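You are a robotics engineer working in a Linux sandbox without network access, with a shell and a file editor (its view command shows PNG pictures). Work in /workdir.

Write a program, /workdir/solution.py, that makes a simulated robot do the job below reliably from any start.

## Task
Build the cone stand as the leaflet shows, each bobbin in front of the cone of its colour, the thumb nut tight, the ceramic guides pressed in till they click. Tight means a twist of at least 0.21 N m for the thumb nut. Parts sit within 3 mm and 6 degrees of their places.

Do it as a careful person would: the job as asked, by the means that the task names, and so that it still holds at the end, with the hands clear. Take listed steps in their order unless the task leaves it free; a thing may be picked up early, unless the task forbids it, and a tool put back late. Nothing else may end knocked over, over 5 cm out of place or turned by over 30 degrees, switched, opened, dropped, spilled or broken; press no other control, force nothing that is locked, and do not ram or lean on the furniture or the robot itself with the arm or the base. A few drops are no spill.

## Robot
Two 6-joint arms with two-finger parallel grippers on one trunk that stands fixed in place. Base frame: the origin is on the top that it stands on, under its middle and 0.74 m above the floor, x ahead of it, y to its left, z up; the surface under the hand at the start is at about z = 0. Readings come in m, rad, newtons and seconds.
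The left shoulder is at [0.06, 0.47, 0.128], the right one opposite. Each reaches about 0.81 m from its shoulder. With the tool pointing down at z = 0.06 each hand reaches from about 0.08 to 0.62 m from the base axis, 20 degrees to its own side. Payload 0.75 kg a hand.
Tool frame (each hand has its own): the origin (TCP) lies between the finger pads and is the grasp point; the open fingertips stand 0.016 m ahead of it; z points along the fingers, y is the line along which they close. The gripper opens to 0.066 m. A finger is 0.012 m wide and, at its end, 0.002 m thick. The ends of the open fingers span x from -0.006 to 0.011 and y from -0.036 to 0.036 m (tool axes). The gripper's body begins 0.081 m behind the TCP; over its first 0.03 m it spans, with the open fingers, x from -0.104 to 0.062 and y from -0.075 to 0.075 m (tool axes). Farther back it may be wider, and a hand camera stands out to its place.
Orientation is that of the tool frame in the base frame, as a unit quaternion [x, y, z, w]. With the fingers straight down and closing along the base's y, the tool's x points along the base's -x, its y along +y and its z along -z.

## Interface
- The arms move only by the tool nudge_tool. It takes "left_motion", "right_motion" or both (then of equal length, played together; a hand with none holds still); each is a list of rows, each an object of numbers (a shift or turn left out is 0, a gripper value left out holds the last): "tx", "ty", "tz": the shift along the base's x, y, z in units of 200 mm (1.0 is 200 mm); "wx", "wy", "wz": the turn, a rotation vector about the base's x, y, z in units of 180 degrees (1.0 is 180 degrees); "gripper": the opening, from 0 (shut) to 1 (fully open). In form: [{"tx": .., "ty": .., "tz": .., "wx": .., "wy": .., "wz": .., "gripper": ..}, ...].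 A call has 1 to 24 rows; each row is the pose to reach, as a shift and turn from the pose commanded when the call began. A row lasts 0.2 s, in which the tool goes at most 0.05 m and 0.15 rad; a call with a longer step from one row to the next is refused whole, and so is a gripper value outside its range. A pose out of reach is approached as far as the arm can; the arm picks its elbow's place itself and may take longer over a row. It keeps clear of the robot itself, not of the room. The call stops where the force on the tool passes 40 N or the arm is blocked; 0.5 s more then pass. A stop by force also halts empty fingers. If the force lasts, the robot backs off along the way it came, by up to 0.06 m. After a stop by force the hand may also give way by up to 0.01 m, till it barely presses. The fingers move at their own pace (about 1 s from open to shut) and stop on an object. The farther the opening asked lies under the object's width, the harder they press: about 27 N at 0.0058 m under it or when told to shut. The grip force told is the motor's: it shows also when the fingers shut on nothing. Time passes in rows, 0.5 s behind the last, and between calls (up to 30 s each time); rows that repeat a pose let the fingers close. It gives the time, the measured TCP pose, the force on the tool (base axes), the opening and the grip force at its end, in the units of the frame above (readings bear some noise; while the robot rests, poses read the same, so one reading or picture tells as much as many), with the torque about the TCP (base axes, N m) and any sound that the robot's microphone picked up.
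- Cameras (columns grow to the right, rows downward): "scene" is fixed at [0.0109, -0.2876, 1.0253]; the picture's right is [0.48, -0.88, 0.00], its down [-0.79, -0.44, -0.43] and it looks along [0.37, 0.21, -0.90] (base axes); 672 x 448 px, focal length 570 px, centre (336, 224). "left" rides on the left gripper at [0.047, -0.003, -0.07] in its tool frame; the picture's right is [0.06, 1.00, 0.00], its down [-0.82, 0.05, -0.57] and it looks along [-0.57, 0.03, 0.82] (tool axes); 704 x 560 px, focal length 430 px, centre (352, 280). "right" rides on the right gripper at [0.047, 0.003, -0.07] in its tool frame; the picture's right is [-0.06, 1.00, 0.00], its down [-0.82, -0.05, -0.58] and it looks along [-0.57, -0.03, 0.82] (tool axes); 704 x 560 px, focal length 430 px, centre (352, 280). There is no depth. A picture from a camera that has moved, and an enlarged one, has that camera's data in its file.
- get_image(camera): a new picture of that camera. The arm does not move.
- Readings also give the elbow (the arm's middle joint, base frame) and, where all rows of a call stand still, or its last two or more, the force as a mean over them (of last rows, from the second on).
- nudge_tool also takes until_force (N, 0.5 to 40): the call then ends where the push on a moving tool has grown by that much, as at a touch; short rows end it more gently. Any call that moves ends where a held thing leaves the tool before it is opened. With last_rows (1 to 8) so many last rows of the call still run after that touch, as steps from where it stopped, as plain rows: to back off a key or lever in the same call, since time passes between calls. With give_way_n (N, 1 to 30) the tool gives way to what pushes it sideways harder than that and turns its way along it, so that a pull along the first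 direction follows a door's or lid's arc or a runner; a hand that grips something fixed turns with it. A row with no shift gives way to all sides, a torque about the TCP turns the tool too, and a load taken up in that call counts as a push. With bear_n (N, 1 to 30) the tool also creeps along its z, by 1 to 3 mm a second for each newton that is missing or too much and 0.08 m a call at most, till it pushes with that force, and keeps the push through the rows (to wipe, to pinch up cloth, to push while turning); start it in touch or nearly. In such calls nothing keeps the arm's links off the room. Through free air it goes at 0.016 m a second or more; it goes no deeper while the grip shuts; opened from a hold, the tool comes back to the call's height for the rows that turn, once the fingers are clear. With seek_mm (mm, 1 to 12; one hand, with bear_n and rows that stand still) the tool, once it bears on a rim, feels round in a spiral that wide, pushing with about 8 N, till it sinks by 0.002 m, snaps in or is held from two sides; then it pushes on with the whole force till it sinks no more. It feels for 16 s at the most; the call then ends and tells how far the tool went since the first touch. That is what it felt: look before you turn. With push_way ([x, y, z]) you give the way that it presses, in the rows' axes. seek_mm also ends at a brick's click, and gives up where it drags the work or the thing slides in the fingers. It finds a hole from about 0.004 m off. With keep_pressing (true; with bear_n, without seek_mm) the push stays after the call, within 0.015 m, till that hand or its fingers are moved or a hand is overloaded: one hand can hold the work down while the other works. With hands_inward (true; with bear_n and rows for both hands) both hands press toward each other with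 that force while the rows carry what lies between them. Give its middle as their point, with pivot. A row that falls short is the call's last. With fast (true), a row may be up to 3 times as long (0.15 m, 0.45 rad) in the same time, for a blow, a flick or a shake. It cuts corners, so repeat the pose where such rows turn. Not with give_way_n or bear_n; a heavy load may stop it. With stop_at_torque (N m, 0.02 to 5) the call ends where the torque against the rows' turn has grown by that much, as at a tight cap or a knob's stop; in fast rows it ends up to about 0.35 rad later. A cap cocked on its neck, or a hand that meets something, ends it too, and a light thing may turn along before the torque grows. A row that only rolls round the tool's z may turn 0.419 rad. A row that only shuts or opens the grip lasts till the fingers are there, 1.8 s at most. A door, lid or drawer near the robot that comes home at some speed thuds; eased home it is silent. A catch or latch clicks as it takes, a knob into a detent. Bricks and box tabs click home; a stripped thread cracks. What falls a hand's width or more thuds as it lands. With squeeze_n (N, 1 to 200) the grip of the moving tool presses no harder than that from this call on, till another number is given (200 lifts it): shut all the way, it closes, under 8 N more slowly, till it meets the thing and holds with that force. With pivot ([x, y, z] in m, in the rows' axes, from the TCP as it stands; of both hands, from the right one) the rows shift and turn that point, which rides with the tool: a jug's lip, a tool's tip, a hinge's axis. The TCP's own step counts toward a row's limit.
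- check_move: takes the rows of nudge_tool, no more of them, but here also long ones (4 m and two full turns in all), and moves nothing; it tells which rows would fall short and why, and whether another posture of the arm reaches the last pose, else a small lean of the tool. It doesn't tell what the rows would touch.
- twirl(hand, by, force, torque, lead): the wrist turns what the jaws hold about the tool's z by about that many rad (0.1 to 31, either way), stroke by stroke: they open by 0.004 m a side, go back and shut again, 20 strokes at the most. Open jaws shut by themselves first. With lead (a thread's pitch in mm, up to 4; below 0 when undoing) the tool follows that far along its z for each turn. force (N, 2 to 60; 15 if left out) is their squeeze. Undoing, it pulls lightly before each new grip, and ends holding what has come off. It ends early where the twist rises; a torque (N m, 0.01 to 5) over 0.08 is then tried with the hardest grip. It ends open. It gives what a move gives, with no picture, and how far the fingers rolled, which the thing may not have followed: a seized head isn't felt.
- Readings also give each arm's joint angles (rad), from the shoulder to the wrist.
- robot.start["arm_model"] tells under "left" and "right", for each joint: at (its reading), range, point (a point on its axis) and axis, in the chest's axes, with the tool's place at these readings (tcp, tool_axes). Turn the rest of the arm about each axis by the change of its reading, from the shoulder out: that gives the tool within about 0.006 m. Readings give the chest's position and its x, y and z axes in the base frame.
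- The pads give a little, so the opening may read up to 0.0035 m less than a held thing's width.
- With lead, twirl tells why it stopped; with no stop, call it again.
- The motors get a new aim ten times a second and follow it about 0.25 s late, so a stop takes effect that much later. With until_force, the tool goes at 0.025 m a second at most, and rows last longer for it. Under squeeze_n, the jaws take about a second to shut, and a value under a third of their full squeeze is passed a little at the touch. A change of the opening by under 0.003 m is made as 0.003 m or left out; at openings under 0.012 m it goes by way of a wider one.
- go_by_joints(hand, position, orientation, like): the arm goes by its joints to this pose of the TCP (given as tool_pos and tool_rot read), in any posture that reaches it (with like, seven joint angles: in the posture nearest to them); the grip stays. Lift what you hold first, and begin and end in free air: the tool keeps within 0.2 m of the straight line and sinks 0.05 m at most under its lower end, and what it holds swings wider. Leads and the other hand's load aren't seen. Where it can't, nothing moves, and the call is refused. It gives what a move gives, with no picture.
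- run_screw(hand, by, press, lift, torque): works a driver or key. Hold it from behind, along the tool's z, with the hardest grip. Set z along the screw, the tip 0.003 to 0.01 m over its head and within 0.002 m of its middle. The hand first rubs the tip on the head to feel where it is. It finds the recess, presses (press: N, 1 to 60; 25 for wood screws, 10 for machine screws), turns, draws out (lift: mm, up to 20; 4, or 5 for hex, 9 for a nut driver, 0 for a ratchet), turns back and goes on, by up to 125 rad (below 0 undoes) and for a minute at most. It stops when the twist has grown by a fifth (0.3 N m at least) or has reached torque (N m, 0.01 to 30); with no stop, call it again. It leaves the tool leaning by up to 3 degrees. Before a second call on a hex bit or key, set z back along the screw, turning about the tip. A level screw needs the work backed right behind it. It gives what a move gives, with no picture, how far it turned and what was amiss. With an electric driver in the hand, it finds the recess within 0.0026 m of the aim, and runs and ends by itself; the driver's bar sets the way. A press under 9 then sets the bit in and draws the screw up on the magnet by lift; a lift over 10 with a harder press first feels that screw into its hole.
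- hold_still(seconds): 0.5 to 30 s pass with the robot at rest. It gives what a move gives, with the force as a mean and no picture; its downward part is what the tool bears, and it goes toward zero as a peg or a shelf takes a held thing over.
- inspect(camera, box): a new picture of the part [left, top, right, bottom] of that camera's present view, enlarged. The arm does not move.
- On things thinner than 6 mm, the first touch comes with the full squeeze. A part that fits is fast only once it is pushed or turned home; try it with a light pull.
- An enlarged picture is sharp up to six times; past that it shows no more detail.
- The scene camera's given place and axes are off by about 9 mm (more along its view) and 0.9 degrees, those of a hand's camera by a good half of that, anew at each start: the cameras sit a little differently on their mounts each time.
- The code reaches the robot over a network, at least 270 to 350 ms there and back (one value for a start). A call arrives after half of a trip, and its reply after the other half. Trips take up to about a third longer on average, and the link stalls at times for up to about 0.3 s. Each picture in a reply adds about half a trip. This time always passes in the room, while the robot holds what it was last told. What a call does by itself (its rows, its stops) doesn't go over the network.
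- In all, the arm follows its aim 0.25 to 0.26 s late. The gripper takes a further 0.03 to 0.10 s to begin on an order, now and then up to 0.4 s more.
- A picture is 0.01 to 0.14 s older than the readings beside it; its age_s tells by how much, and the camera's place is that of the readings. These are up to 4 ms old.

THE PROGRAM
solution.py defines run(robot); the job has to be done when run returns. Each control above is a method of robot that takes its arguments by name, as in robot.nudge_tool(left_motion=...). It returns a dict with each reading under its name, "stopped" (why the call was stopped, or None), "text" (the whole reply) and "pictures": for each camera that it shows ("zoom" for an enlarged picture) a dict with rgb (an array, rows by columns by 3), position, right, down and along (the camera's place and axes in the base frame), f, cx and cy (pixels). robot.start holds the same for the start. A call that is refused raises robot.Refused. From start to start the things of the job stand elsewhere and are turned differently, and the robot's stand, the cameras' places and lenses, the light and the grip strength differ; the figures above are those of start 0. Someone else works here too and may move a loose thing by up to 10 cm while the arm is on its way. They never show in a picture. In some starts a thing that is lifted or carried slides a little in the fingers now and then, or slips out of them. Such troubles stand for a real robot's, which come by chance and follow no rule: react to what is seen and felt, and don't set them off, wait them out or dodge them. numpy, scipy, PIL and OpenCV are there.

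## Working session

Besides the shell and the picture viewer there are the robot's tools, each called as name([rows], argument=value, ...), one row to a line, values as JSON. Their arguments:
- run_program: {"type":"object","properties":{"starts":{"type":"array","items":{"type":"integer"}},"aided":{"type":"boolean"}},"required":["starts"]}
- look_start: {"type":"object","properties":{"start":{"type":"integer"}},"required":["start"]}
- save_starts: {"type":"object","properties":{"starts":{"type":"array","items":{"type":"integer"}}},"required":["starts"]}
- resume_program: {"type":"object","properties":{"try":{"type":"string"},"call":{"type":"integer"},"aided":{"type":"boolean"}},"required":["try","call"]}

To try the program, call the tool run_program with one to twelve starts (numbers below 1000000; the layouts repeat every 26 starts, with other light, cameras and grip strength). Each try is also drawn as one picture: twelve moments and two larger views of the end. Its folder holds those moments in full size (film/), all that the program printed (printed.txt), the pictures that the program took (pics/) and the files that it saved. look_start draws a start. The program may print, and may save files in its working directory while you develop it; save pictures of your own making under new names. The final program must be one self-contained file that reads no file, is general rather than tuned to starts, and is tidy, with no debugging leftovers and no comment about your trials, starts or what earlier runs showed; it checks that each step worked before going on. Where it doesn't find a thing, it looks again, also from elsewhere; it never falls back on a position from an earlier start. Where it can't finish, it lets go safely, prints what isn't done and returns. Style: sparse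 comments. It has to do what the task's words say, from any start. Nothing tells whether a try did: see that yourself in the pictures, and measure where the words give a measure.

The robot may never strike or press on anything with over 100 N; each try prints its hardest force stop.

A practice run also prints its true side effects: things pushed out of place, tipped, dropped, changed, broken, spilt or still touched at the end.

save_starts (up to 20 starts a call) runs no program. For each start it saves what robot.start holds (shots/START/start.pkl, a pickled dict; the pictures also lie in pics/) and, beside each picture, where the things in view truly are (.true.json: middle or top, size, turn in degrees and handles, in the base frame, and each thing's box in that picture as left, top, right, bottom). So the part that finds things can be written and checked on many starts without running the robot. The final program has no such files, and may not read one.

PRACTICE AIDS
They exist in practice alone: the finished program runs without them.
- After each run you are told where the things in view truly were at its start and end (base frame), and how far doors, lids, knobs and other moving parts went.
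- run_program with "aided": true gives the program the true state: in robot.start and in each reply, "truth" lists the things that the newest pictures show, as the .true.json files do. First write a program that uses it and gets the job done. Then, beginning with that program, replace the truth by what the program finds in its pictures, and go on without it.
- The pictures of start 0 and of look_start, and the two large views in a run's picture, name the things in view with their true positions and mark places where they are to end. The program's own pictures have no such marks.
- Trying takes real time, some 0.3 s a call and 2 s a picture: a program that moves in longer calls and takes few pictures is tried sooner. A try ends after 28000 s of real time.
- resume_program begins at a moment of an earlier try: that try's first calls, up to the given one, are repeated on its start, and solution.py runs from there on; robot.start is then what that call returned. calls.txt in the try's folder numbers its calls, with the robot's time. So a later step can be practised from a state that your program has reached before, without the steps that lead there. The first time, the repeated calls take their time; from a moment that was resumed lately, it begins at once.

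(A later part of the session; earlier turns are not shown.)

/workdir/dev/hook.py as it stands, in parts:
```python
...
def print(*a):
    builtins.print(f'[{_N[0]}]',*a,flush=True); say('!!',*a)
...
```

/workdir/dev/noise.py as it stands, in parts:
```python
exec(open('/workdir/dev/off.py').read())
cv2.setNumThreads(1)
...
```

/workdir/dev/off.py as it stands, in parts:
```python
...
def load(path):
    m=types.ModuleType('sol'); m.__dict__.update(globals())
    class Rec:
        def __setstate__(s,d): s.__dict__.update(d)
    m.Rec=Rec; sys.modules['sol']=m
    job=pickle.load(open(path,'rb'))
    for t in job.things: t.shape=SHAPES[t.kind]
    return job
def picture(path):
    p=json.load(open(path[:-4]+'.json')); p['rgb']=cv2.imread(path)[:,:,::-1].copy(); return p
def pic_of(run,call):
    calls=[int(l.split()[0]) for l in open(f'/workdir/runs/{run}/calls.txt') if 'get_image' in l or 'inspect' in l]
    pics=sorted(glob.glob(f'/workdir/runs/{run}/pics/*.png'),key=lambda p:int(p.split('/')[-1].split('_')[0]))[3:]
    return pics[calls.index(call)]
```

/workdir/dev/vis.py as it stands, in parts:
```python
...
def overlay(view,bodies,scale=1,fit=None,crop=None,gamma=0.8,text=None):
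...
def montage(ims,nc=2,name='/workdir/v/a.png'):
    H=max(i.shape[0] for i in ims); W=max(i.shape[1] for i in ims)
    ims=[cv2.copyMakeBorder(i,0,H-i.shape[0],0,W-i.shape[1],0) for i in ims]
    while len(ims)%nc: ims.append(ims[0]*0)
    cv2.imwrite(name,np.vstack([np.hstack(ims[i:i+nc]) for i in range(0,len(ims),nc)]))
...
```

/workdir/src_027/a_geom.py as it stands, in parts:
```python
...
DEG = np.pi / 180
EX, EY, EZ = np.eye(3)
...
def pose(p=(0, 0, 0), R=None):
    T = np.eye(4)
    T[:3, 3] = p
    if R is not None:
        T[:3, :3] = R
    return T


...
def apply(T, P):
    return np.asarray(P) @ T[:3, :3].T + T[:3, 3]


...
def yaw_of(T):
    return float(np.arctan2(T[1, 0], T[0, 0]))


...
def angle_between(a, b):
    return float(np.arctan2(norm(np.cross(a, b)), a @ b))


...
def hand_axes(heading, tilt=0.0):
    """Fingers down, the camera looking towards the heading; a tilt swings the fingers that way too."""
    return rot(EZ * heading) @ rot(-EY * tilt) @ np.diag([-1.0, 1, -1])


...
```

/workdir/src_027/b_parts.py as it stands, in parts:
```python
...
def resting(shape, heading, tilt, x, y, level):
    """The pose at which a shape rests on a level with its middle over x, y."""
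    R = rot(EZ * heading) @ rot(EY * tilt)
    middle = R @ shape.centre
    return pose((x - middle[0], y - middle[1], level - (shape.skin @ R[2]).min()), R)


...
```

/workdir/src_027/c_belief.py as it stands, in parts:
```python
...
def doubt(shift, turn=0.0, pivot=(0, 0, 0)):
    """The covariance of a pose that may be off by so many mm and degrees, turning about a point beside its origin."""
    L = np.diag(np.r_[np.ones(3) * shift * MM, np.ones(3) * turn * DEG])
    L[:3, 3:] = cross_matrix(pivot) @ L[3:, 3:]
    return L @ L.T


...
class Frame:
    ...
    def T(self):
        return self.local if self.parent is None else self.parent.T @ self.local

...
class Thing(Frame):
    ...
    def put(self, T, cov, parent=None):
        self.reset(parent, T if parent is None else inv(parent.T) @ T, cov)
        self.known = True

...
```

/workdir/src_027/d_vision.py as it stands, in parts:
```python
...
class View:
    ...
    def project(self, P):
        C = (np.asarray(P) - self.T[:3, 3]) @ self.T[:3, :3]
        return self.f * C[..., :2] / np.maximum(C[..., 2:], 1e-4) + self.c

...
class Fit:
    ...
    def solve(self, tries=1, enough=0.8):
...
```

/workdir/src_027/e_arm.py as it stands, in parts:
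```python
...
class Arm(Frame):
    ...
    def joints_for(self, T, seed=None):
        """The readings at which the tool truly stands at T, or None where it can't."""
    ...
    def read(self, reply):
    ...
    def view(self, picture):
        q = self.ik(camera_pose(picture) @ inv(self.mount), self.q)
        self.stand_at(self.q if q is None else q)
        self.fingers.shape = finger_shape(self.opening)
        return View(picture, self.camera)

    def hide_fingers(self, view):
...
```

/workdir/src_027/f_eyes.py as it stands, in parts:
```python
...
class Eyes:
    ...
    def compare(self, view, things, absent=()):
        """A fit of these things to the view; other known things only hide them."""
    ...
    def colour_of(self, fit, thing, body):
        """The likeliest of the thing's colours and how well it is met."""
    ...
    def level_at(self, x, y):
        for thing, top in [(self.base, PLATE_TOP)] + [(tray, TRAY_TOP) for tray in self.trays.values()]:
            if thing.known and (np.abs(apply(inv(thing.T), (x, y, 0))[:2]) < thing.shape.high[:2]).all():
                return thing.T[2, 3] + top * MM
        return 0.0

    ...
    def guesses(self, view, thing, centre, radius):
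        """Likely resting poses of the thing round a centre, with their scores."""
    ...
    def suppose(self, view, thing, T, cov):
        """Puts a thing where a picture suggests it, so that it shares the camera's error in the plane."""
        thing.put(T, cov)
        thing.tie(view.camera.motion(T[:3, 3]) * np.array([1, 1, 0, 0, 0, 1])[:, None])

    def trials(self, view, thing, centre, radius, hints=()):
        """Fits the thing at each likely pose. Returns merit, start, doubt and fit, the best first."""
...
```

```bash
cd /workdir; for s in 130 131 133 134 141 143 144 145 148 150; do echo -n "$s: "; grep -E "^final (cone|guide arm|mast|spindle)" runs/027_start$s/log.txt | awk '{$1="";printf "%s;",$0}' | sed 's/  */ /g; s/yaw [-0-9.]*;\( cone\| spindle\)/;\1/g'; echo; done; grep -n -A25 "checkpoint base" runs/027_start147/log.txt | cut -c1-200 | head -50
```

```text
130:  spindle 0 [-68. 9.8 13.8] tilt 0.7 ; spindle 1 [68.3 10. 14.4] tilt 0.3 ; cone 0 [-67.8 9.9 42.3] tilt 0.0 ; cone 1 [68.3 11. 42.2] tilt 0.1 yaw -0.6; mast 0 [-0.5 9.9 15. ] tilt 0.2 yaw 0.9; guide arm 0 [ 0.1 10.2 214.1] tilt 0.1 yaw -3.5;
131:  spindle 0 [-67.7 9.5 14.4] tilt 1.1 ; spindle 1 [68.3 9.8 14.1] tilt 1.4 ; cone 0 [-66.3 9.1 42.4] tilt 0.2 ; cone 1 [70.5 9.9 42.3] tilt 0.2 yaw -1.6; mast 0 [ 0.6 10.3 14.6] tilt 0.2 yaw 1.8; guide arm 0 [ 0.1 9.8 213.8] tilt 0.6 yaw -1.5;
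133:  spindle 0 [-68.4 9.4 14.3] tilt 1.0 ; spindle 1 [68. 10.4 14.5] tilt 0.5 ; cone 0 [-69.9 8.4 42.2] tilt 0.4 ; cone 1 [67.6 10.9 42.5] tilt 0.1 yaw -2.6; mast 0 [ 0.1 10.1 14.3] tilt 0.3 yaw 1.2; guide arm 0 [ 0. 9. 213.2] tilt 1.1 yaw -1.2;
134:  spindle 0 [-68.4 9.6 14.1] tilt 0.4 ; spindle 1 [67.7 10.4 14.3] tilt 1.4 ; cone 0 [-68.8 9. 42.3] tilt 0.1 ; cone 1 [65.9 10.2 42. ] tilt 0.4 yaw 1.4; mast 0 [-0.3 9.5 14.7] tilt 0.2 yaw -1.1; guide arm 0 [ -0.1 9.9 213.6] tilt 0.1 yaw -1.0;
141:  spindle 0 [-68.3 9.8 14.1] tilt 0.2 ; spindle 1 [68. 10.4 13.5] tilt 0.7 ; cone 0 [-69.3 9.6 42.1] tilt 0.1 ; cone 1 [66.8 10.8 41.9] tilt 0.2 yaw -0.1; mast 0 [-0.6 9.6 14.6] tilt 0.1 yaw -0.4; guide arm 0 [ -0.3 10.2 213.5] tilt 0.6 yaw -1.1;
143:  spindle 0 [-67.7 9.7 14.4] tilt 0.0 ; spindle 1 [68.1 10.1 14.5] tilt 0.1 ; cone 0 [-66.7 9.3 42.2] tilt 0.1 ; cone 1 [68.3 10.3 42.4] tilt 0.1 yaw 0.9; mast 0 [ 0. 10. 14.8] tilt 0.2 yaw 0.7; guide arm 0 [ -0.5 9.4 213.8] tilt 0.2 yaw -0.8;
144:  spindle 0 [-67.8 10.4 14.2] tilt 1.5 ; spindle 1 [68.4 10.6 14.4] tilt 0.9 ; cone 0 [-65.5 9.8 42.2] tilt 0.3 ; cone 1 [69.1 12.4 42.1] tilt 0.2 yaw -0.9; mast 0 [-0.4 9.6 15.1] tilt 0.3 yaw 1.0; guide arm 0 [ -0.1 10.4 214.1] tilt 0.6 yaw -1.1;
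145:  spindle 0 [-68.1 10.8 14. ] tilt 1.5 ; spindle 1 [68.2 10.1 14.2] tilt 1.8 ; cone 0 [-66.4 12.3 42. ] tilt 0.3 ; cone 1 [69.7 11.4 42.2] tilt 0.4 yaw 4.1; mast 0 [-0.1 10. 14.5] tilt 0.1 yaw 0.8; guide arm 0 [ 0.1 10.1 213.7] tilt 0.2 yaw -0.5;
148:  spindle 0 [-68.2 9.8 14.5] tilt 0.3 ; spindle 1 [68. 10.2 14.6] tilt 0.0 ; cone 0 [-69.2 9.2 42.5] tilt 0.2 ; cone 1 [67.7 11. 42.5] tilt 0.1 yaw -1.4; mast 0 [ 0.2 10. 14.9] tilt 0.1 yaw 0.2; guide arm 0 [ -0.3 9.8 214.3] tilt 0.7 yaw -0.8;
150:  spindle 0 [-68.3 10.2 14.3] tilt 0.3 ; spindle 1 [68.1 10.6 14.2] tilt 0.4 ; cone 0 [-69. 10.5 42.2] tilt 0.0 ; cone 1 [67.9 11.4 42.2] tilt 0.3 yaw 1.5; mast 0 [-0.2 9.9 14.8] tilt 0.1 yaw 2.3; guide arm 0 [ 0.1 10.2 213.8] tilt 1.1 yaw -0.6;
157:== checkpoint base call 160 cpu 1313 20:22:08
158-  [163] track 0.82 z1.7 0.5s base80 left83 righ86 nut75 spin80 spin72 dish65 dish52 cone88 cone87
159-  [165] track 0.76 z2.9 0.3s base75 left81
160-      166 go miss [-1.1 -0.5  0.8] [0.1 0.1 0.1] F [2. 2. 2.] 44.0
161-      167 go miss [-0.4 -0.2  0.8] [-0.  -0.1 -0.2] F [-6. -7. -1.] 44.0
162-  168 grip 28.5
163-      169 go miss [20.1 -5.6 -6.4] [ 0.2 -1.4 -1.3] F [20. 11. -4.] 28.5
164-      170 go miss [ 27.1 -10.8  -6.1] [-1.  -1.9 -2.3] F [19. -0. -5.] 28.8
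165-      171 go miss [ 30.  -11.9  -6.2] [-1.2 -2.1 -2.3] F [ 18.  -5. -13.] 29.0
166-      172 go miss [26.8 -8.1 -5.2] [-0.6 -1.9 -2.1] F [ 17.  -1. -11.] 28.8
167-  174 grip 45.8
168-  [177] track 0.81 z2.5 0.5s base85 left82 righ48 spin61 spin67 dish67 dish67 felt83 felt81 hold81 hold86 cone85 cone83
169-  [179] track 0.82 z2.1 0.3s base82 left86 dish69
170-      180 go miss [-0.3 -0.3  0.3] [-0.1 -0.3 -0.1] F [-2. -6.  0.] 43.7
171-  181 grip 28.5
172-      182 go miss [-23.8   1.2  -7.2] [-1.3  2.3 -1.1] F [-18. -10.  -6.] 29.0
173-      183 go miss [-24.4   3.9  -7.6] [-0.9  2.7 -0.6] F [-18.  -4.  -2.] 29.4
174-      184 go miss [-23.5   7.3  -7.6] [-0.5  2.8 -0.1] F [-20.  -7.  -8.] 29.8
175-      185 go miss [-29.4  12.   -8. ] [-0.6  3.2 -0.3] F [-21.  -4.  -5.] 30.7
176-      186 go miss [-29.5  17.2  -8. ] [ 0.5  2.9 -0.8] F [-12.  14.  -1.] 32.3
177-  188 grip 46.4
178-  [191] track 0.83 z4.0 0.6s base83 left87 righ87 nut72 spin79 spin73 dish67 cone85 cone87
179-  [193] track 0.81 z1.7 0.3s base82 left81 spin72 cone65
180-      194 go miss [-1.6  1.5 -0.8] [0.1 0.  0.3] F [2. 4. 1.] 44.0
181-      195 go miss [-1.  -0.1 -0.6] [-0.3  0.  -0.1] F [ 4.  6. -0.] 44.0
182-      196 go miss [-0.3  0.8 -0.6] [ 0.  -0.1  0. ] F [ 2.  4. -1.] 44.0
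```

View /workdir/runs/027_start139/film.png

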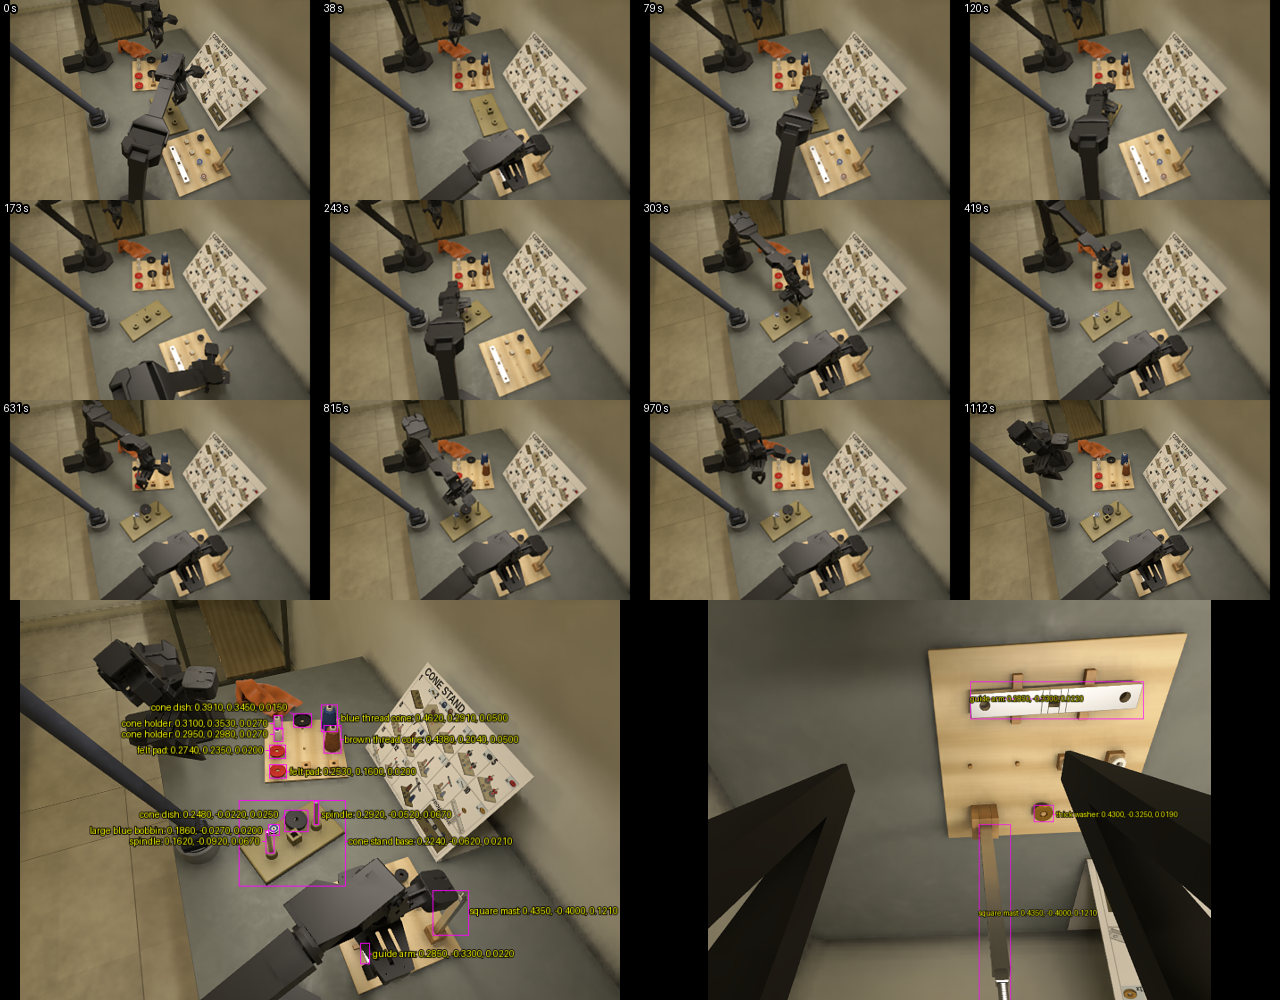

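```bash
cd /workdir; sed -n 1,157p runs/027_start147/log.txt | cut -c1-170 | awk 'NR<45 || NR%6==0' | head -70
```

```text
  [7] track 0.94 z1.9 0.0s 
   [7] trials base r0.17 4.9s [(np.float64(0.8), 0), (np.float64(0.53), 0), (np.float64(0.24), 0), (np.float64(0.23), 0)]
  [7] FOUND base [302. -62.  20.] tilt 0 olive
  [9] track 0.80 z2.0 0.0s 
   [9] trials right tray r0.17 1.6s [(np.float64(0.77), 0)]
  [9] FOUND right tray [ 351. -332.   19.] tilt 0 wood
  [11] track 0.85 z2.0 0.7s base77 righ90 bobb83 bobb76 mast83 guid84 wash80 guid73 MISS nut -0.01 MISS guide 0.25
   [11] trials nut r0.04 2.8s [(np.float64(0.79), 0), (np.float64(0.71), 4), (np.float64(0.58), 180), (np.float64(0.58), 180)]
   [12] trials nut r0.012 4.8s [(np.float64(0.7), 0), (np.float64(0.61), 1), (np.float64(0.51), 180), (np.float64(0.5), 180)]
  [12] FOUND nut [ 429. -276.   17.] tilt 0 black
   [12] trials guide r0.04 4.1s [(np.float64(0.51), 90), (np.float64(0.43), 90), (np.float64(0.4), 85), (np.float64(0.39), 90)]
   [13] trials guide r0.012 6.2s [(np.float64(0.37), 0), (np.float64(0.31), 13), (np.float64(0.26), 180), (np.float64(0.24), 180)]
   [13] trials guide r0.13 24.6s [(np.float64(0.49), 90), (np.float64(0.41), 90), (np.float64(0.41), 90), (np.float64(0.4), 91)]
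   [14] trials guide r0.012 8.2s [(np.float64(0.37), 0), (np.float64(0.29), 18), (np.float64(0.24), 180), (np.float64(0.23), 180)]
  [16] track 0.82 z2.6 1.0s base78 righ86 bobb78 bobb81 guid48 nut83 guid83 MISS guide 0.16
   [16] trials guide r0.04 11.2s [(np.float64(0.35), 180), (np.float64(0.35), 180), (np.float64(0.35), 180), (np.float64(0.31), 180)]
   [17] trials guide r0.012 5.6s [(np.float64(0.2), 179), (np.float64(0.2), 179), (np.float64(0.19), 179), (np.float64(0.19), 179)]
   [17] trials guide r0.13 49.9s [(np.float64(0.43), 71), (np.float64(0.39), 90), (np.float64(0.35), 90), (np.float64(0.34), 91)]
   [18] trials guide r0.012 6.5s [(np.float64(0.21), 180), (np.float64(0.2), 179), (np.float64(0.2), 179), (np.float64(0.18), 179)]
  [20] track 0.85 z1.4 0.8s base87 righ88 guid73 wash81 nut72 guid74 MISS guide 0.18
   [20] trials guide r0.04 10.1s [(np.float64(0.46), 90), (np.float64(0.37), 90), (np.float64(0.36), 90), (np.float64(0.34), 92)]
   [21] trials guide r0.012 5.0s [(np.float64(0.29), 0), (np.float64(0.28), 90), (np.float64(0.23), 105), (np.float64(0.21), 10)]
   [21] trials guide r0.13 43.8s [(np.float64(0.5), 90), (np.float64(0.39), 90), (np.float64(0.34), 90), (np.float64(0.29), 100)]
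   [22] trials guide r0.012 4.7s [(np.float64(0.3), 90), (np.float64(0.28), 0), (np.float64(0.27), 6), (np.float64(0.28), 90)]
  [24] track 0.84 z1.0 0.7s base90 righ90 bobb72 bobb79 guid82 wash76 nut82 guid73 MISS guide 0.26
   [24] trials guide r0.04 5.1s [(np.float64(0.36), 90), (np.float64(0.33), 90), (np.float64(0.33), 101), (np.float64(0.31), 90)]
   [25] trials guide r0.012 6.0s [(np.float64(0.3), 180), (np.float64(0.29), 180), (np.float64(0.29), 180), (np.float64(0.28), 180)]
   [25] trials guide r0.13 28.4s [(np.float64(0.41), 90), (np.float64(0.41), 97), (np.float64(0.39), 90), (np.float64(0.33), 92)]
   [26] trials guide r0.012 5.5s [(np.float64(0.29), 179), (np.float64(0.27), 180), (np.float64(0.26), 180), (np.float64(0.33), 90)]
  [28] track 0.85 z0.9 0.7s base77 righ90 bobb89 mast80 guid86 wash82 nut87 guid75 MISS guide 0.25
   [28] trials guide r0.04 5.1s [(np.float64(0.49), 90), (np.float64(0.39), 90), (np.float64(0.37), 90), (np.float64(0.34), 81)]
   [29] trials guide r0.012 6.5s [(np.float64(0.37), 8), (np.float64(0.37), 0), (np.float64(0.37), 90), (np.float64(0.23), 180)]
   [29] trials guide r0.13 35.1s [(np.float64(0.48), 90), (np.float64(0.38), 85), (np.float64(0.35), 90), (np.float64(0.33), 90)]
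   [30] trials guide r0.012 5.5s [(np.float64(0.36), 8), (np.float64(0.34), 90), (np.float64(0.32), 0), (np.float64(0.25), 172)]
   [31] trials guide r0.012 1.1s [(np.float64(0.35), 90)]
  [33] track 0.84 z1.2 0.4s base87 righ89 bobb75 bobb71 guid85 wash82 nut83 guid80
   [33] trials guide r0.12 29.6s [(np.float64(0.42), 90), (np.float64(0.32), 90), (np.float64(0.32), 104), (np.float64(0.32), 90)]
   [34] trials guide r0.012 6.5s [(np.float64(0.25), 180), (np.float64(0.25), 180), (np.float64(0.25), 180), (np.float64(0.25), 180)]
  [36] track 0.81 z1.8 0.3s base79 righ86 bobb71 bobb78 guid84 nut80 guid75
   [36] trials guide r0.12 27.3s [(np.float64(0.51), 90), (np.float64(0.43), 90), (np.float64(0.41), 73), (np.float64(0.38), 90)]
   [37] trials guide r0.012 4.9s [(np.float64(0.51), 62), (np.float64(0.32), 90), (np.float64(0.28), 90), (np.float64(0.25), 180)]
  [39] track 0.87 z1.8 0.2s base89 righ95 mast58 wash81 nut79
   [39] trials guide r0.12 30.1s [(np.float64(0.61), 98), (np.float64(0.58), 97), (np.float64(0.57), 90), (np.float64(0.54), 90)]
   [40] trials guide r0.012 4.7s [(np.float64(0.32), 99), (np.float64(0.35), 99), (np.float64(0.32), 81), (np.float64(0.28), 90)]
   [44] trials guide r0.012 4.4s [(np.float64(0.31), 90), (np.float64(0.25), 90), (np.float64(0.23), 90), (np.float64(0.2), 180)]
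   [50] trials guide r0.12 32.7s [(np.float64(0.25), 90), (np.float64(0.25), 90), (np.float64(0.23), 90), (np.float64(0.22), 90)]
   [56] trials guide r0.012 4.8s [(np.float64(0.36), 83), (np.float64(0.36), 97), (np.float64(0.33), 90), (np.float64(0.3), 90)]
  [63] track 0.72 z1.5 0.2s righ72 bobb47 bobb65 guid80
   [69] trials guide r0.012 3.9s [(np.float64(0.28), 90), (np.float64(0.22), 90), (np.float64(0.21), 90), (np.float64(0.18), 90)]
   [75] trials guide r0.012 4.3s [(np.float64(0.44), 82), (np.float64(0.38), 90), (np.float64(0.38), 83), (np.float64(0.36), 90)]
   [83] trials guide r0.012 4.2s [(np.float64(0.28), 94), (np.float64(0.22), 90), (np.float64(0.25), 90), (np.float64(0.23), 90)]
   [90] trials guide r0.012 5.7s [(np.float64(0.29), 90), (np.float64(0.29), 90), (np.float64(0.29), 90), (np.float64(0.24), 90)]
   [96] trials guide r0.012 2.4s [(np.float64(0.18), 90), (np.float64(0.08), 90), (np.float64(0.09), 83), (np.float64(-0.09), 67)]
   [102] trials guide r0.012 4.4s [(np.float64(0.3), 0), (np.float64(0.3), 0), (np.float64(0.26), 90), (np.float64(0.23), 29)]
   [108] trials guide r0.12 13.4s [(np.float64(0.28), 90), (np.float64(0.28), 90), (np.float64(0.27), 90), (np.float64(0.19), 93)]
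   [114] trials guide r0.12 8.3s []
   [121] trials guide r0.012 3.6s [(np.float64(0.33), 180), (np.float64(0.33), 180), (np.float64(0.32), 180), (np.float64(0.31), 180)]
   [127] trials guide r0.12 28.2s [(np.float64(0.36), 90), (np.float64(0.33), 90), (np.float64(0.29), 80), (np.float64(0.26), 87)]
   [133] trials guide r0.012 4.6s [(np.float64(0.24), 90), (np.float64(0.28), 95), (np.float64(0.25), 90), (np.float64(0.23), 83)]
   [139] trials guide r0.12 24.4s [(np.float64(0.5), 90), (np.float64(0.43), 83), (np.float64(0.41), 80), (np.float64(0.39), 90)]
   [146] trials guide r0.012 1.5s [(np.float64(0.67), 98), (np.float64(0.42), 90), (np.float64(0.38), 84), (np.float64(0.37), 90)]
  [153] track 0.85 z1.8 0.8s base79 left96 spin69 dish87 dish81 felt86 felt89 cone89 cone84 MISS holder 0.17
  [160] track 0.82 z1.2 0.6s base76 left90 spin81 spin68 dish85 dish83 felt90 felt89 hold66 cone67 cone83
```

View /workdir/runs/027_start147/film.png

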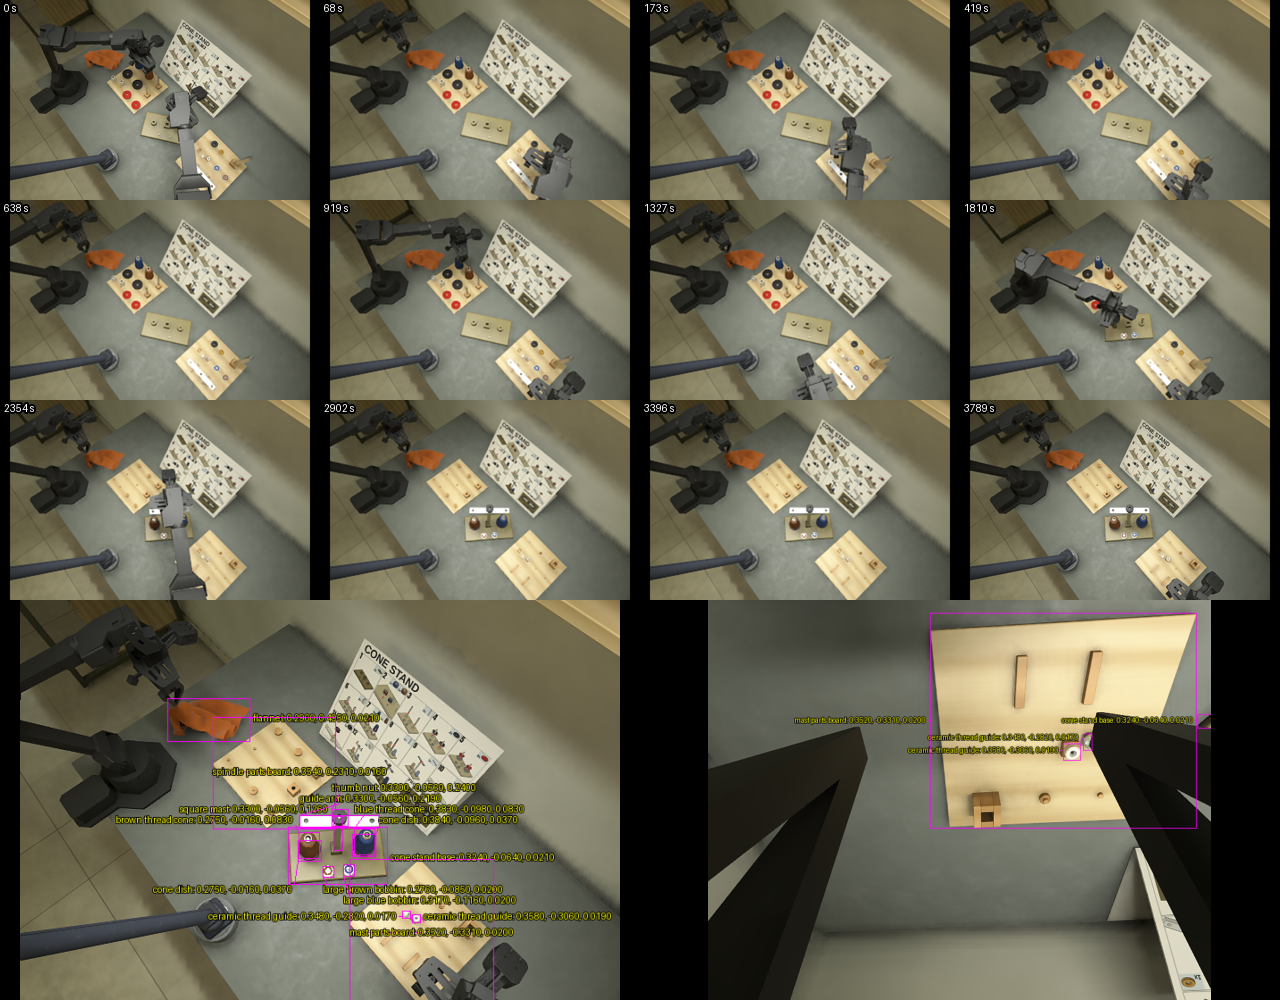

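```bash
cd /workdir; cat dev/ov.py dev/off.py; python3 dev/ov.py 027_start147 11,13,17,21,25,29 3 0.6; grep -n "FOUND" runs/027_start147/log.txt
```

```text
import sys,cv2,numpy as np,glob
run=glob.glob(f'/workdir/runs/{sys.argv[1]}*')[0]; nc=int(sys.argv[3]) if len(sys.argv)>3 else 2; sc=float(sys.argv[4]) if len(sys.argv)>4 else 1
ims=[cv2.resize(cv2.imread(f'{run}/ov/{int(n):04d}.jpg'),None,fx=sc,fy=sc,interpolation=cv2.INTER_AREA) for n in sys.argv[2].split(',')]
H=max(i.shape[0] for i in ims); W=max(i.shape[1] for i in ims)
ims=[cv2.copyMakeBorder(i,0,H-i.shape[0],0,W-i.shape[1],0) for i in ims]
while len(ims)%nc: ims.append(ims[0]*0)
cv2.imwrite('/workdir/v/a.png',np.vstack([np.hstack(ims[i:i+nc]) for i in range(0,len(ims),nc)]))
exec(open('/workdir/dev/vis.py').read())
import types
def load(path):
    m=types.ModuleType('sol'); m.__dict__.update(globals())
    class Rec:
        def __setstate__(s,d): s.__dict__.update(d)
    m.Rec=Rec; sys.modules['sol']=m
    job=pickle.load(open(path,'rb'))
    for t in job.things: t.shape=SHAPES[t.kind]
    return job
def picture(path):
    p=json.load(open(path[:-4]+'.json')); p['rgb']=cv2.imread(path)[:,:,::-1].copy(); return p
def pic_of(run,call):
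    calls=[int(l.split()[0]) for l in open(f'/workdir/runs/{run}/calls.txt') if 'get_image' in l or 'inspect' in l]
    pics=sorted(glob.glob(f'/workdir/runs/{run}/pics/*.png'),key=lambda p:int(p.split('/')[-1].split('_')[0]))[3:]
    return pics[calls.index(call)]
3:  [7] FOUND base [302. -62.  20.] tilt 0 olive
6:  [9] FOUND right tray [ 351. -332.   19.] tilt 0 wood
10:  [12] FOUND nut [ 429. -276.   17.] tilt 0 black
145:  [146] FOUND guide [ 237. -356.    8.] tilt 98 white
149:  [151] FOUND left tray [353. 227.  15.] tilt 0 wood
155:  [158] FOUND holder [293. 282.  27.] tilt 0 white
792:  [717] FOUND nut [ 217. -386.   16.] tilt 90 black
```

View /workdir/v/a.png

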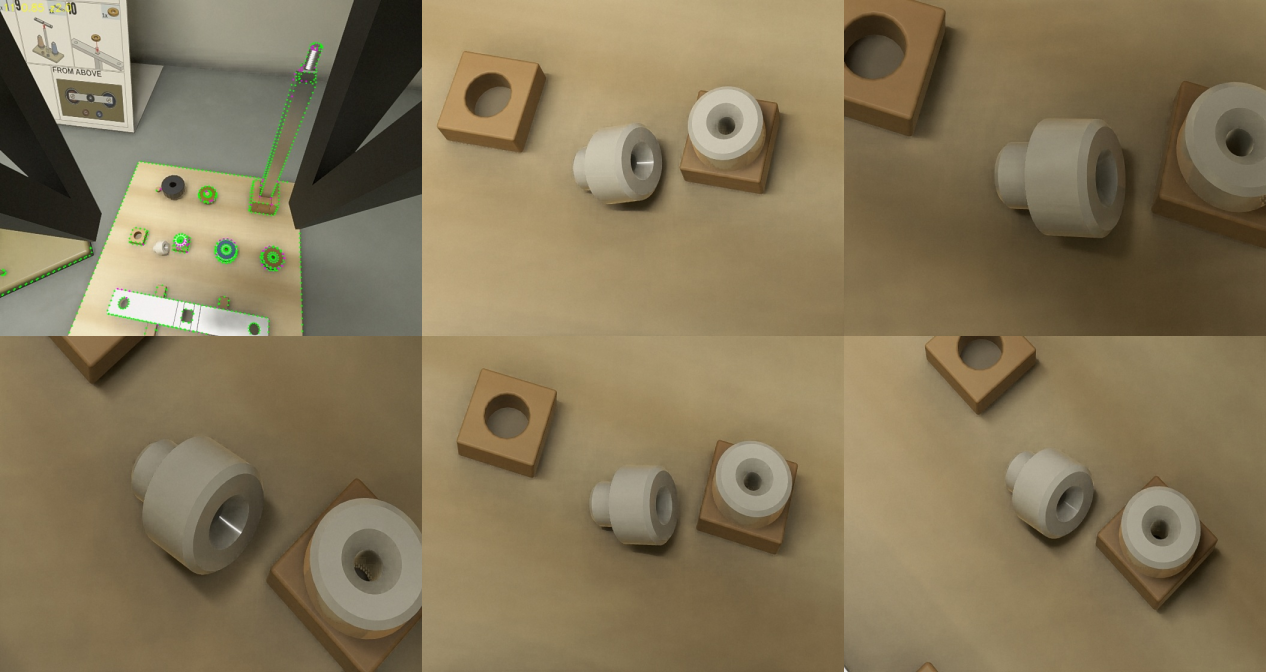

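```bash
cd /workdir; cat dev/vis.py | sed -n 4,30p; cat > dev/t27.py <<'EOF'
exec(open('/workdir/dev/off.py').read())
J=load(glob.glob('/workdir/runs/027_start147/ck/*_base.pkl')[0]); A=J.right
g=[t for t in J.things if t.kind=='guide'][1]; g.known=False; g.sought=True
ims=[]
for call in (13,17,21,25):
    A.opening=.066; A.q=A.joints_for(pose((.33,-.3,.2),hand_axes(0)))
    v=A.hide_fingers(A.view(picture(pic_of('027_start147',call))))
    c=np.array([.348,-.282,.017])
    gs=J.guesses(v,g,c,.012); print(call,'guesses',[(round(s,2),round(angle_between(T[:3,2],EZ)/DEG),round(yaw_of(T)/DEG)) for s,T in gs])
    tr=J.trials(v,g,c,.012,[resting(g.shape,-100*DEG,90*DEG,.348,-.282,J.level_at(.348,-.282))])
    print([(round(m,2),round(f.bodies[0].support,2),round(angle_between(f.bodies[0].T[:3,2],EZ)/DEG),np.round(J.colour_of(f,g,f.bodies[0])[1],2)) for m,T,p,f in tr])
    f=max(tr,key=lambda t:t[3].bodies[0].support)[3]; f.put(f.z); ims.append(overlay(v,f.bodies,1,f))
montage(ims,2) if 'montage' in globals() else None
EOF
OMP_NUM_THREADS=1 python3 dev/t27.py
```

```text
def overlay(view,bodies,scale=1,fit=None,crop=None,gamma=0.8,text=None):
    im=(255*(view.rgb[:,:,::-1]/255.)**gamma).astype(np.uint8)
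    im[view.blocked]=im[view.blocked]//2+np.array([30,0,0],np.uint8)
    if fit is not None and hasattr(fit,'uv'): uv,m=fit.uv,fit.match
    else:
        P,t,w,o=trace(view,bodies,4); uv=view.project(P); m=np.ones(len(uv))
    if crop is not None:
        x0,y0,x1,y1=[int(c) for c in crop]; x0=max(x0,0); y0=max(y0,0); im=im[y0:y1,x0:x1]; uv=uv-[x0,y0]
    im=cv2.resize(im,None,fx=scale,fy=scale,interpolation=cv2.INTER_CUBIC if scale>1 else cv2.INTER_AREA)
    for p,mm in zip(uv,m):
        q=(p+.5)*scale-.5
        cv2.circle(im,(int(q[0]*16),int(q[1]*16)),12,(0,255,0) if mm>.5 else (255,0,255),-1,cv2.LINE_AA,4)
    im=np.ascontiguousarray(im[::-1,::-1] if view.h!=448 else im)
    if text is not None: cv2.putText(im,str(text),(4,16),0,.5,(0,255,255),1)
    return im
def montage(ims,nc=2,name='/workdir/v/a.png'):
    H=max(i.shape[0] for i in ims); W=max(i.shape[1] for i in ims)
    ims=[cv2.copyMakeBorder(i,0,H-i.shape[0],0,W-i.shape[1],0) for i in ims]
    while len(ims)%nc: ims.append(ims[0]*0)
    cv2.imwrite(name,np.vstack([np.hstack(ims[i:i+nc]) for i in range(0,len(ims),nc)]))
class Fake:
    def __init__(s,start): s.start=start
13 guesses [(np.float64(1.16), 0, 0), (np.float64(1.15), 180, 80), (np.float64(1.13), 180, 150), (np.float64(1.12), 180, 40)]
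[(np.float64(0.41), 0.42, 0, np.float64(0.97)), (np.float64(0.31), 0.42, 13, np.float64(0.97)), (np.float64(0.26), 0.31, 180, np.float64(0.97)), (np.float64(0.23), 0.29, 180, np.float64(0.97)), (np.float64(0.22), 0.28, 180, np.float64(0.97)), (np.float64(0.22), 0.38, 163, np.float64(0.97)), (np.float64(0.18), 0.34, 144, np.float64(0.97)), (np.float64(0.28), 0.28, 90, np.float64(0.97)), (np.float64(0.17), 0.32, 162, np.float64(0.96)), (np.float64(0.17), 0.28, 90, np.float64(0.97))]
17 guesses [(np.float64(0.96), 180, 0), (np.float64(0.96), 180, 40), (np.float64(0.95), 180, 90), (np.float64(0.94), 180, -50)]
[(np.float64(0.25), 0.26, 90, np.float64(0.57)), (np.float64(0.2), 0.25, 179, np.float64(0.72)), (np.float64(0.2), 0.25, 179, np.float64(0.72)), (np.float64(0.2), 0.25, 179, np.float64(0.72)), (np.float64(0.19), 0.24, 179, np.float64(0.73)), (np.float64(0.14), 0.3, 179, np.float64(0.73)), (np.float64(0.11), 0.27, 169, np.float64(0.68)), (np.float64(0.09), 0.25, 156, np.float64(0.69)), (np.float64(0.09), 0.25, 166, np.float64(0.69)), (np.float64(0.13), 0.24, 88, np.float64(0.67))]
21 guesses [(np.float64(0.9), 0, 0), (np.float64(0.87), 180, 90), (np.float64(0.85), 180, 50), (np.float64(0.85), 180, 10)]
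[(np.float64(0.3), 0.3, 0, np.float64(0.76)), (np.float64(0.24), 0.34, 7, np.float64(0.78)), (np.float64(0.26), 0.27, 90, np.float64(0.73)), (np.float64(0.2), 0.25, 180, np.float64(0.77)), (np.float64(0.17), 0.23, 180, np.float64(0.76)), (np.float64(0.14), 0.19, 180, np.float64(0.77)), (np.float64(0.14), 0.3, 161, np.float64(0.73)), (np.float64(0.15), 0.26, 93, np.float64(0.74)), (np.float64(0.12), 0.28, 159, np.float64(0.73)), (np.float64(0.11), 0.27, 158, np.float64(0.74))]
25 guesses [(np.float64(1.1), 180, 40), (np.float64(1.09), 180, 130), (np.float64(1.09), 180, 0), (np.float64(1.09), 180, 90)]
[(np.float64(0.33), 0.39, 180, np.float64(0.89)), (np.float64(0.31), 0.37, 180, np.float64(0.89)), (np.float64(0.29), 0.35, 180, np.float64(0.89)), (np.float64(0.28), 0.34, 180, np.float64(0.91)), (np.float64(0.32), 0.33, 90, np.float64(0.89)), (np.float64(0.22), 0.38, 169, np.float64(0.9)), (np.float64(0.22), 0.37, 165, np.float64(0.88)), (np.float64(0.19), 0.35, 177, np.float64(0.9)), (np.float64(0.18), 0.34, 176, np.float64(0.9)), (np.float64(0.22), 0.33, 80, np.float64(0.9))]
```

View /workdir/v/a.png

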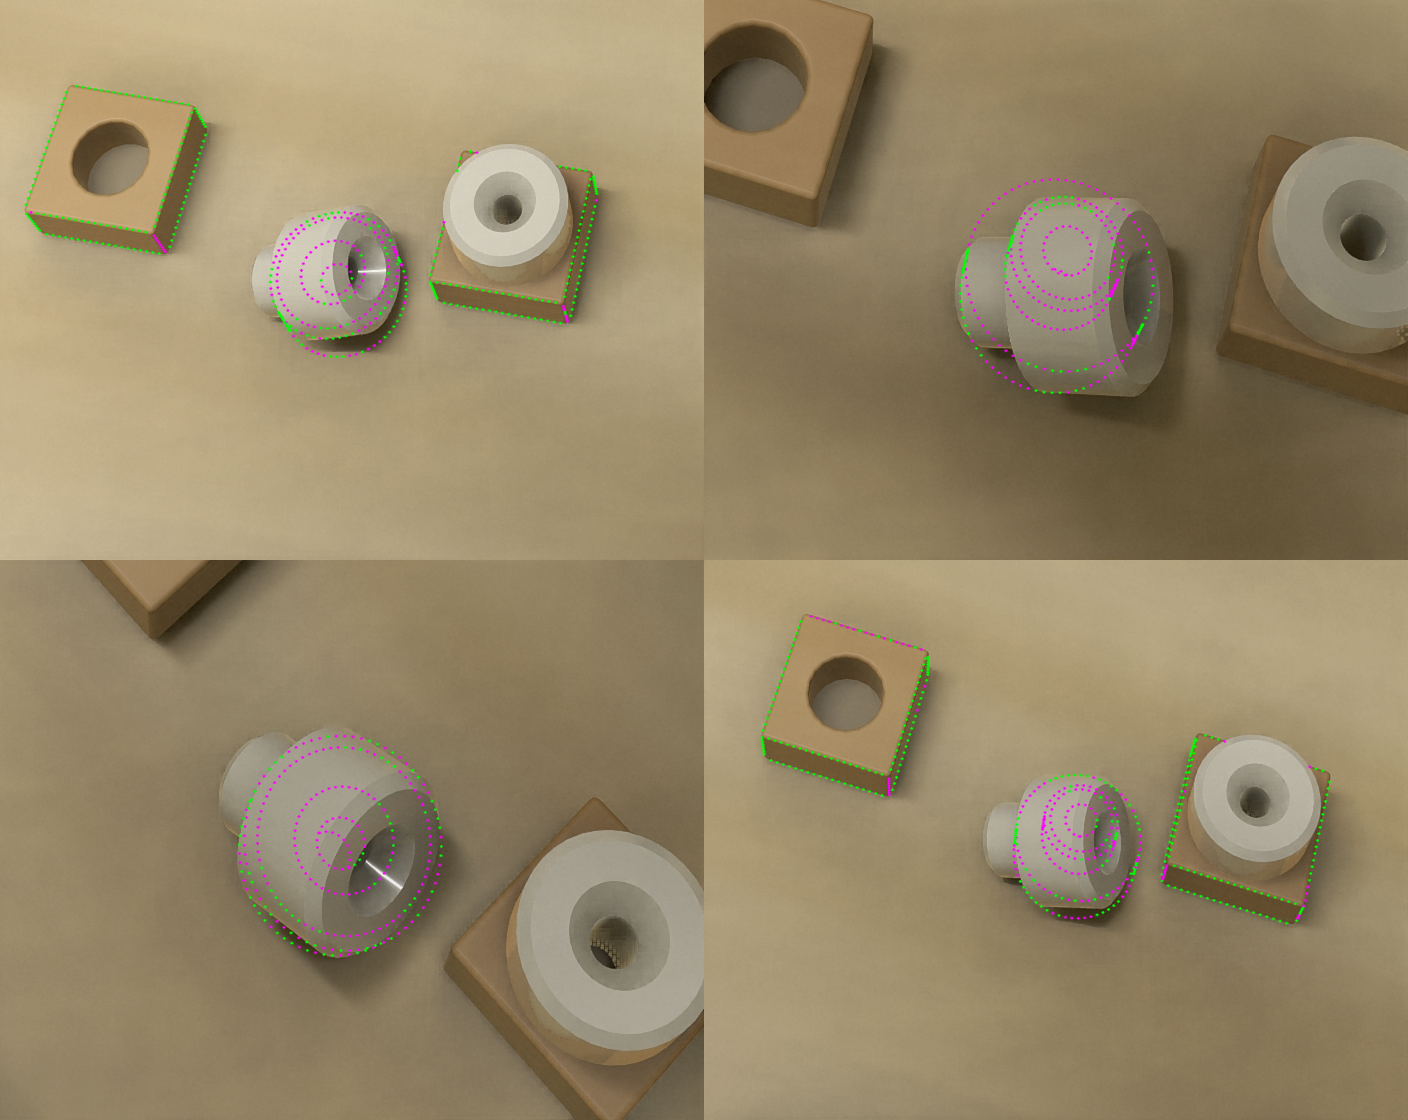

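```bash
cd /workdir; cat > dev/t27.py <<'EOF'
exec(open('/workdir/dev/off.py').read())
J=load(glob.glob('/workdir/runs/027_start147/ck/*_base.pkl')[0]); A=J.right
g=[t for t in J.things if t.kind=='guide'][1]; g.known=False; g.sought=True
ims=[]
for call in (13,17,21,25):
    A.opening=.066; A.q=A.joints_for(pose((.33,-.3,.2),hand_axes(0)))
    v=A.hide_fingers(A.view(picture(pic_of('027_start147',call))))
    res=[]
    for h in range(-120,-50,15):
        J.suppose(v,g,resting(g.shape,h*DEG,90*DEG,.348,-.282,J.level_at(.348,-.282)),doubt((6,6,1),(1,1,10),(0,0,0)))
        f=J.compare(v,[g]).solve(4,.7); res.append((f.score,f.z,f))
    s,z,f=max(res,key=lambda r:r[0]); f.put(z); T=f.bodies[0].T
    print(call,[round(r[0],2) for r in res],apply(T,g.shape.centre)*1e3,T[:3,2],v.floor)
    c=v.project(apply(T,g.shape.centre)); ims.append(overlay(v,f.bodies,2,f,crop=(c[0]-150,c[1]-130,c[0]+150,c[1]+130)))
montage(ims,2)
EOF
OMP_NUM_THREADS=1 python3 dev/t27.py
```

```text
13 [0.26, 0.34, 0.32, 0.34, 0.29] [ 344.4  -289.     16.86] [ 0.42 -0.91 -0.01] 0.008311842381954194
17 [0.17, 0.23, 0.32, 0.57, 0.31] [ 355.29 -256.27   16.14] [ 0.   -1.   -0.09] 0.011854843050241471
21 [0.25, 0.43, 0.28, 0.31, 0.31] [ 352.32 -257.56   17.1 ] [ 0.01 -1.   -0.01] 0.010329698771238328
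25 [0.35, 0.3, 0.41, 0.33, 0.45] [ 354.03 -310.71   17.13] [ 0.37 -0.93  0.  ] 0.009381674975156785
```

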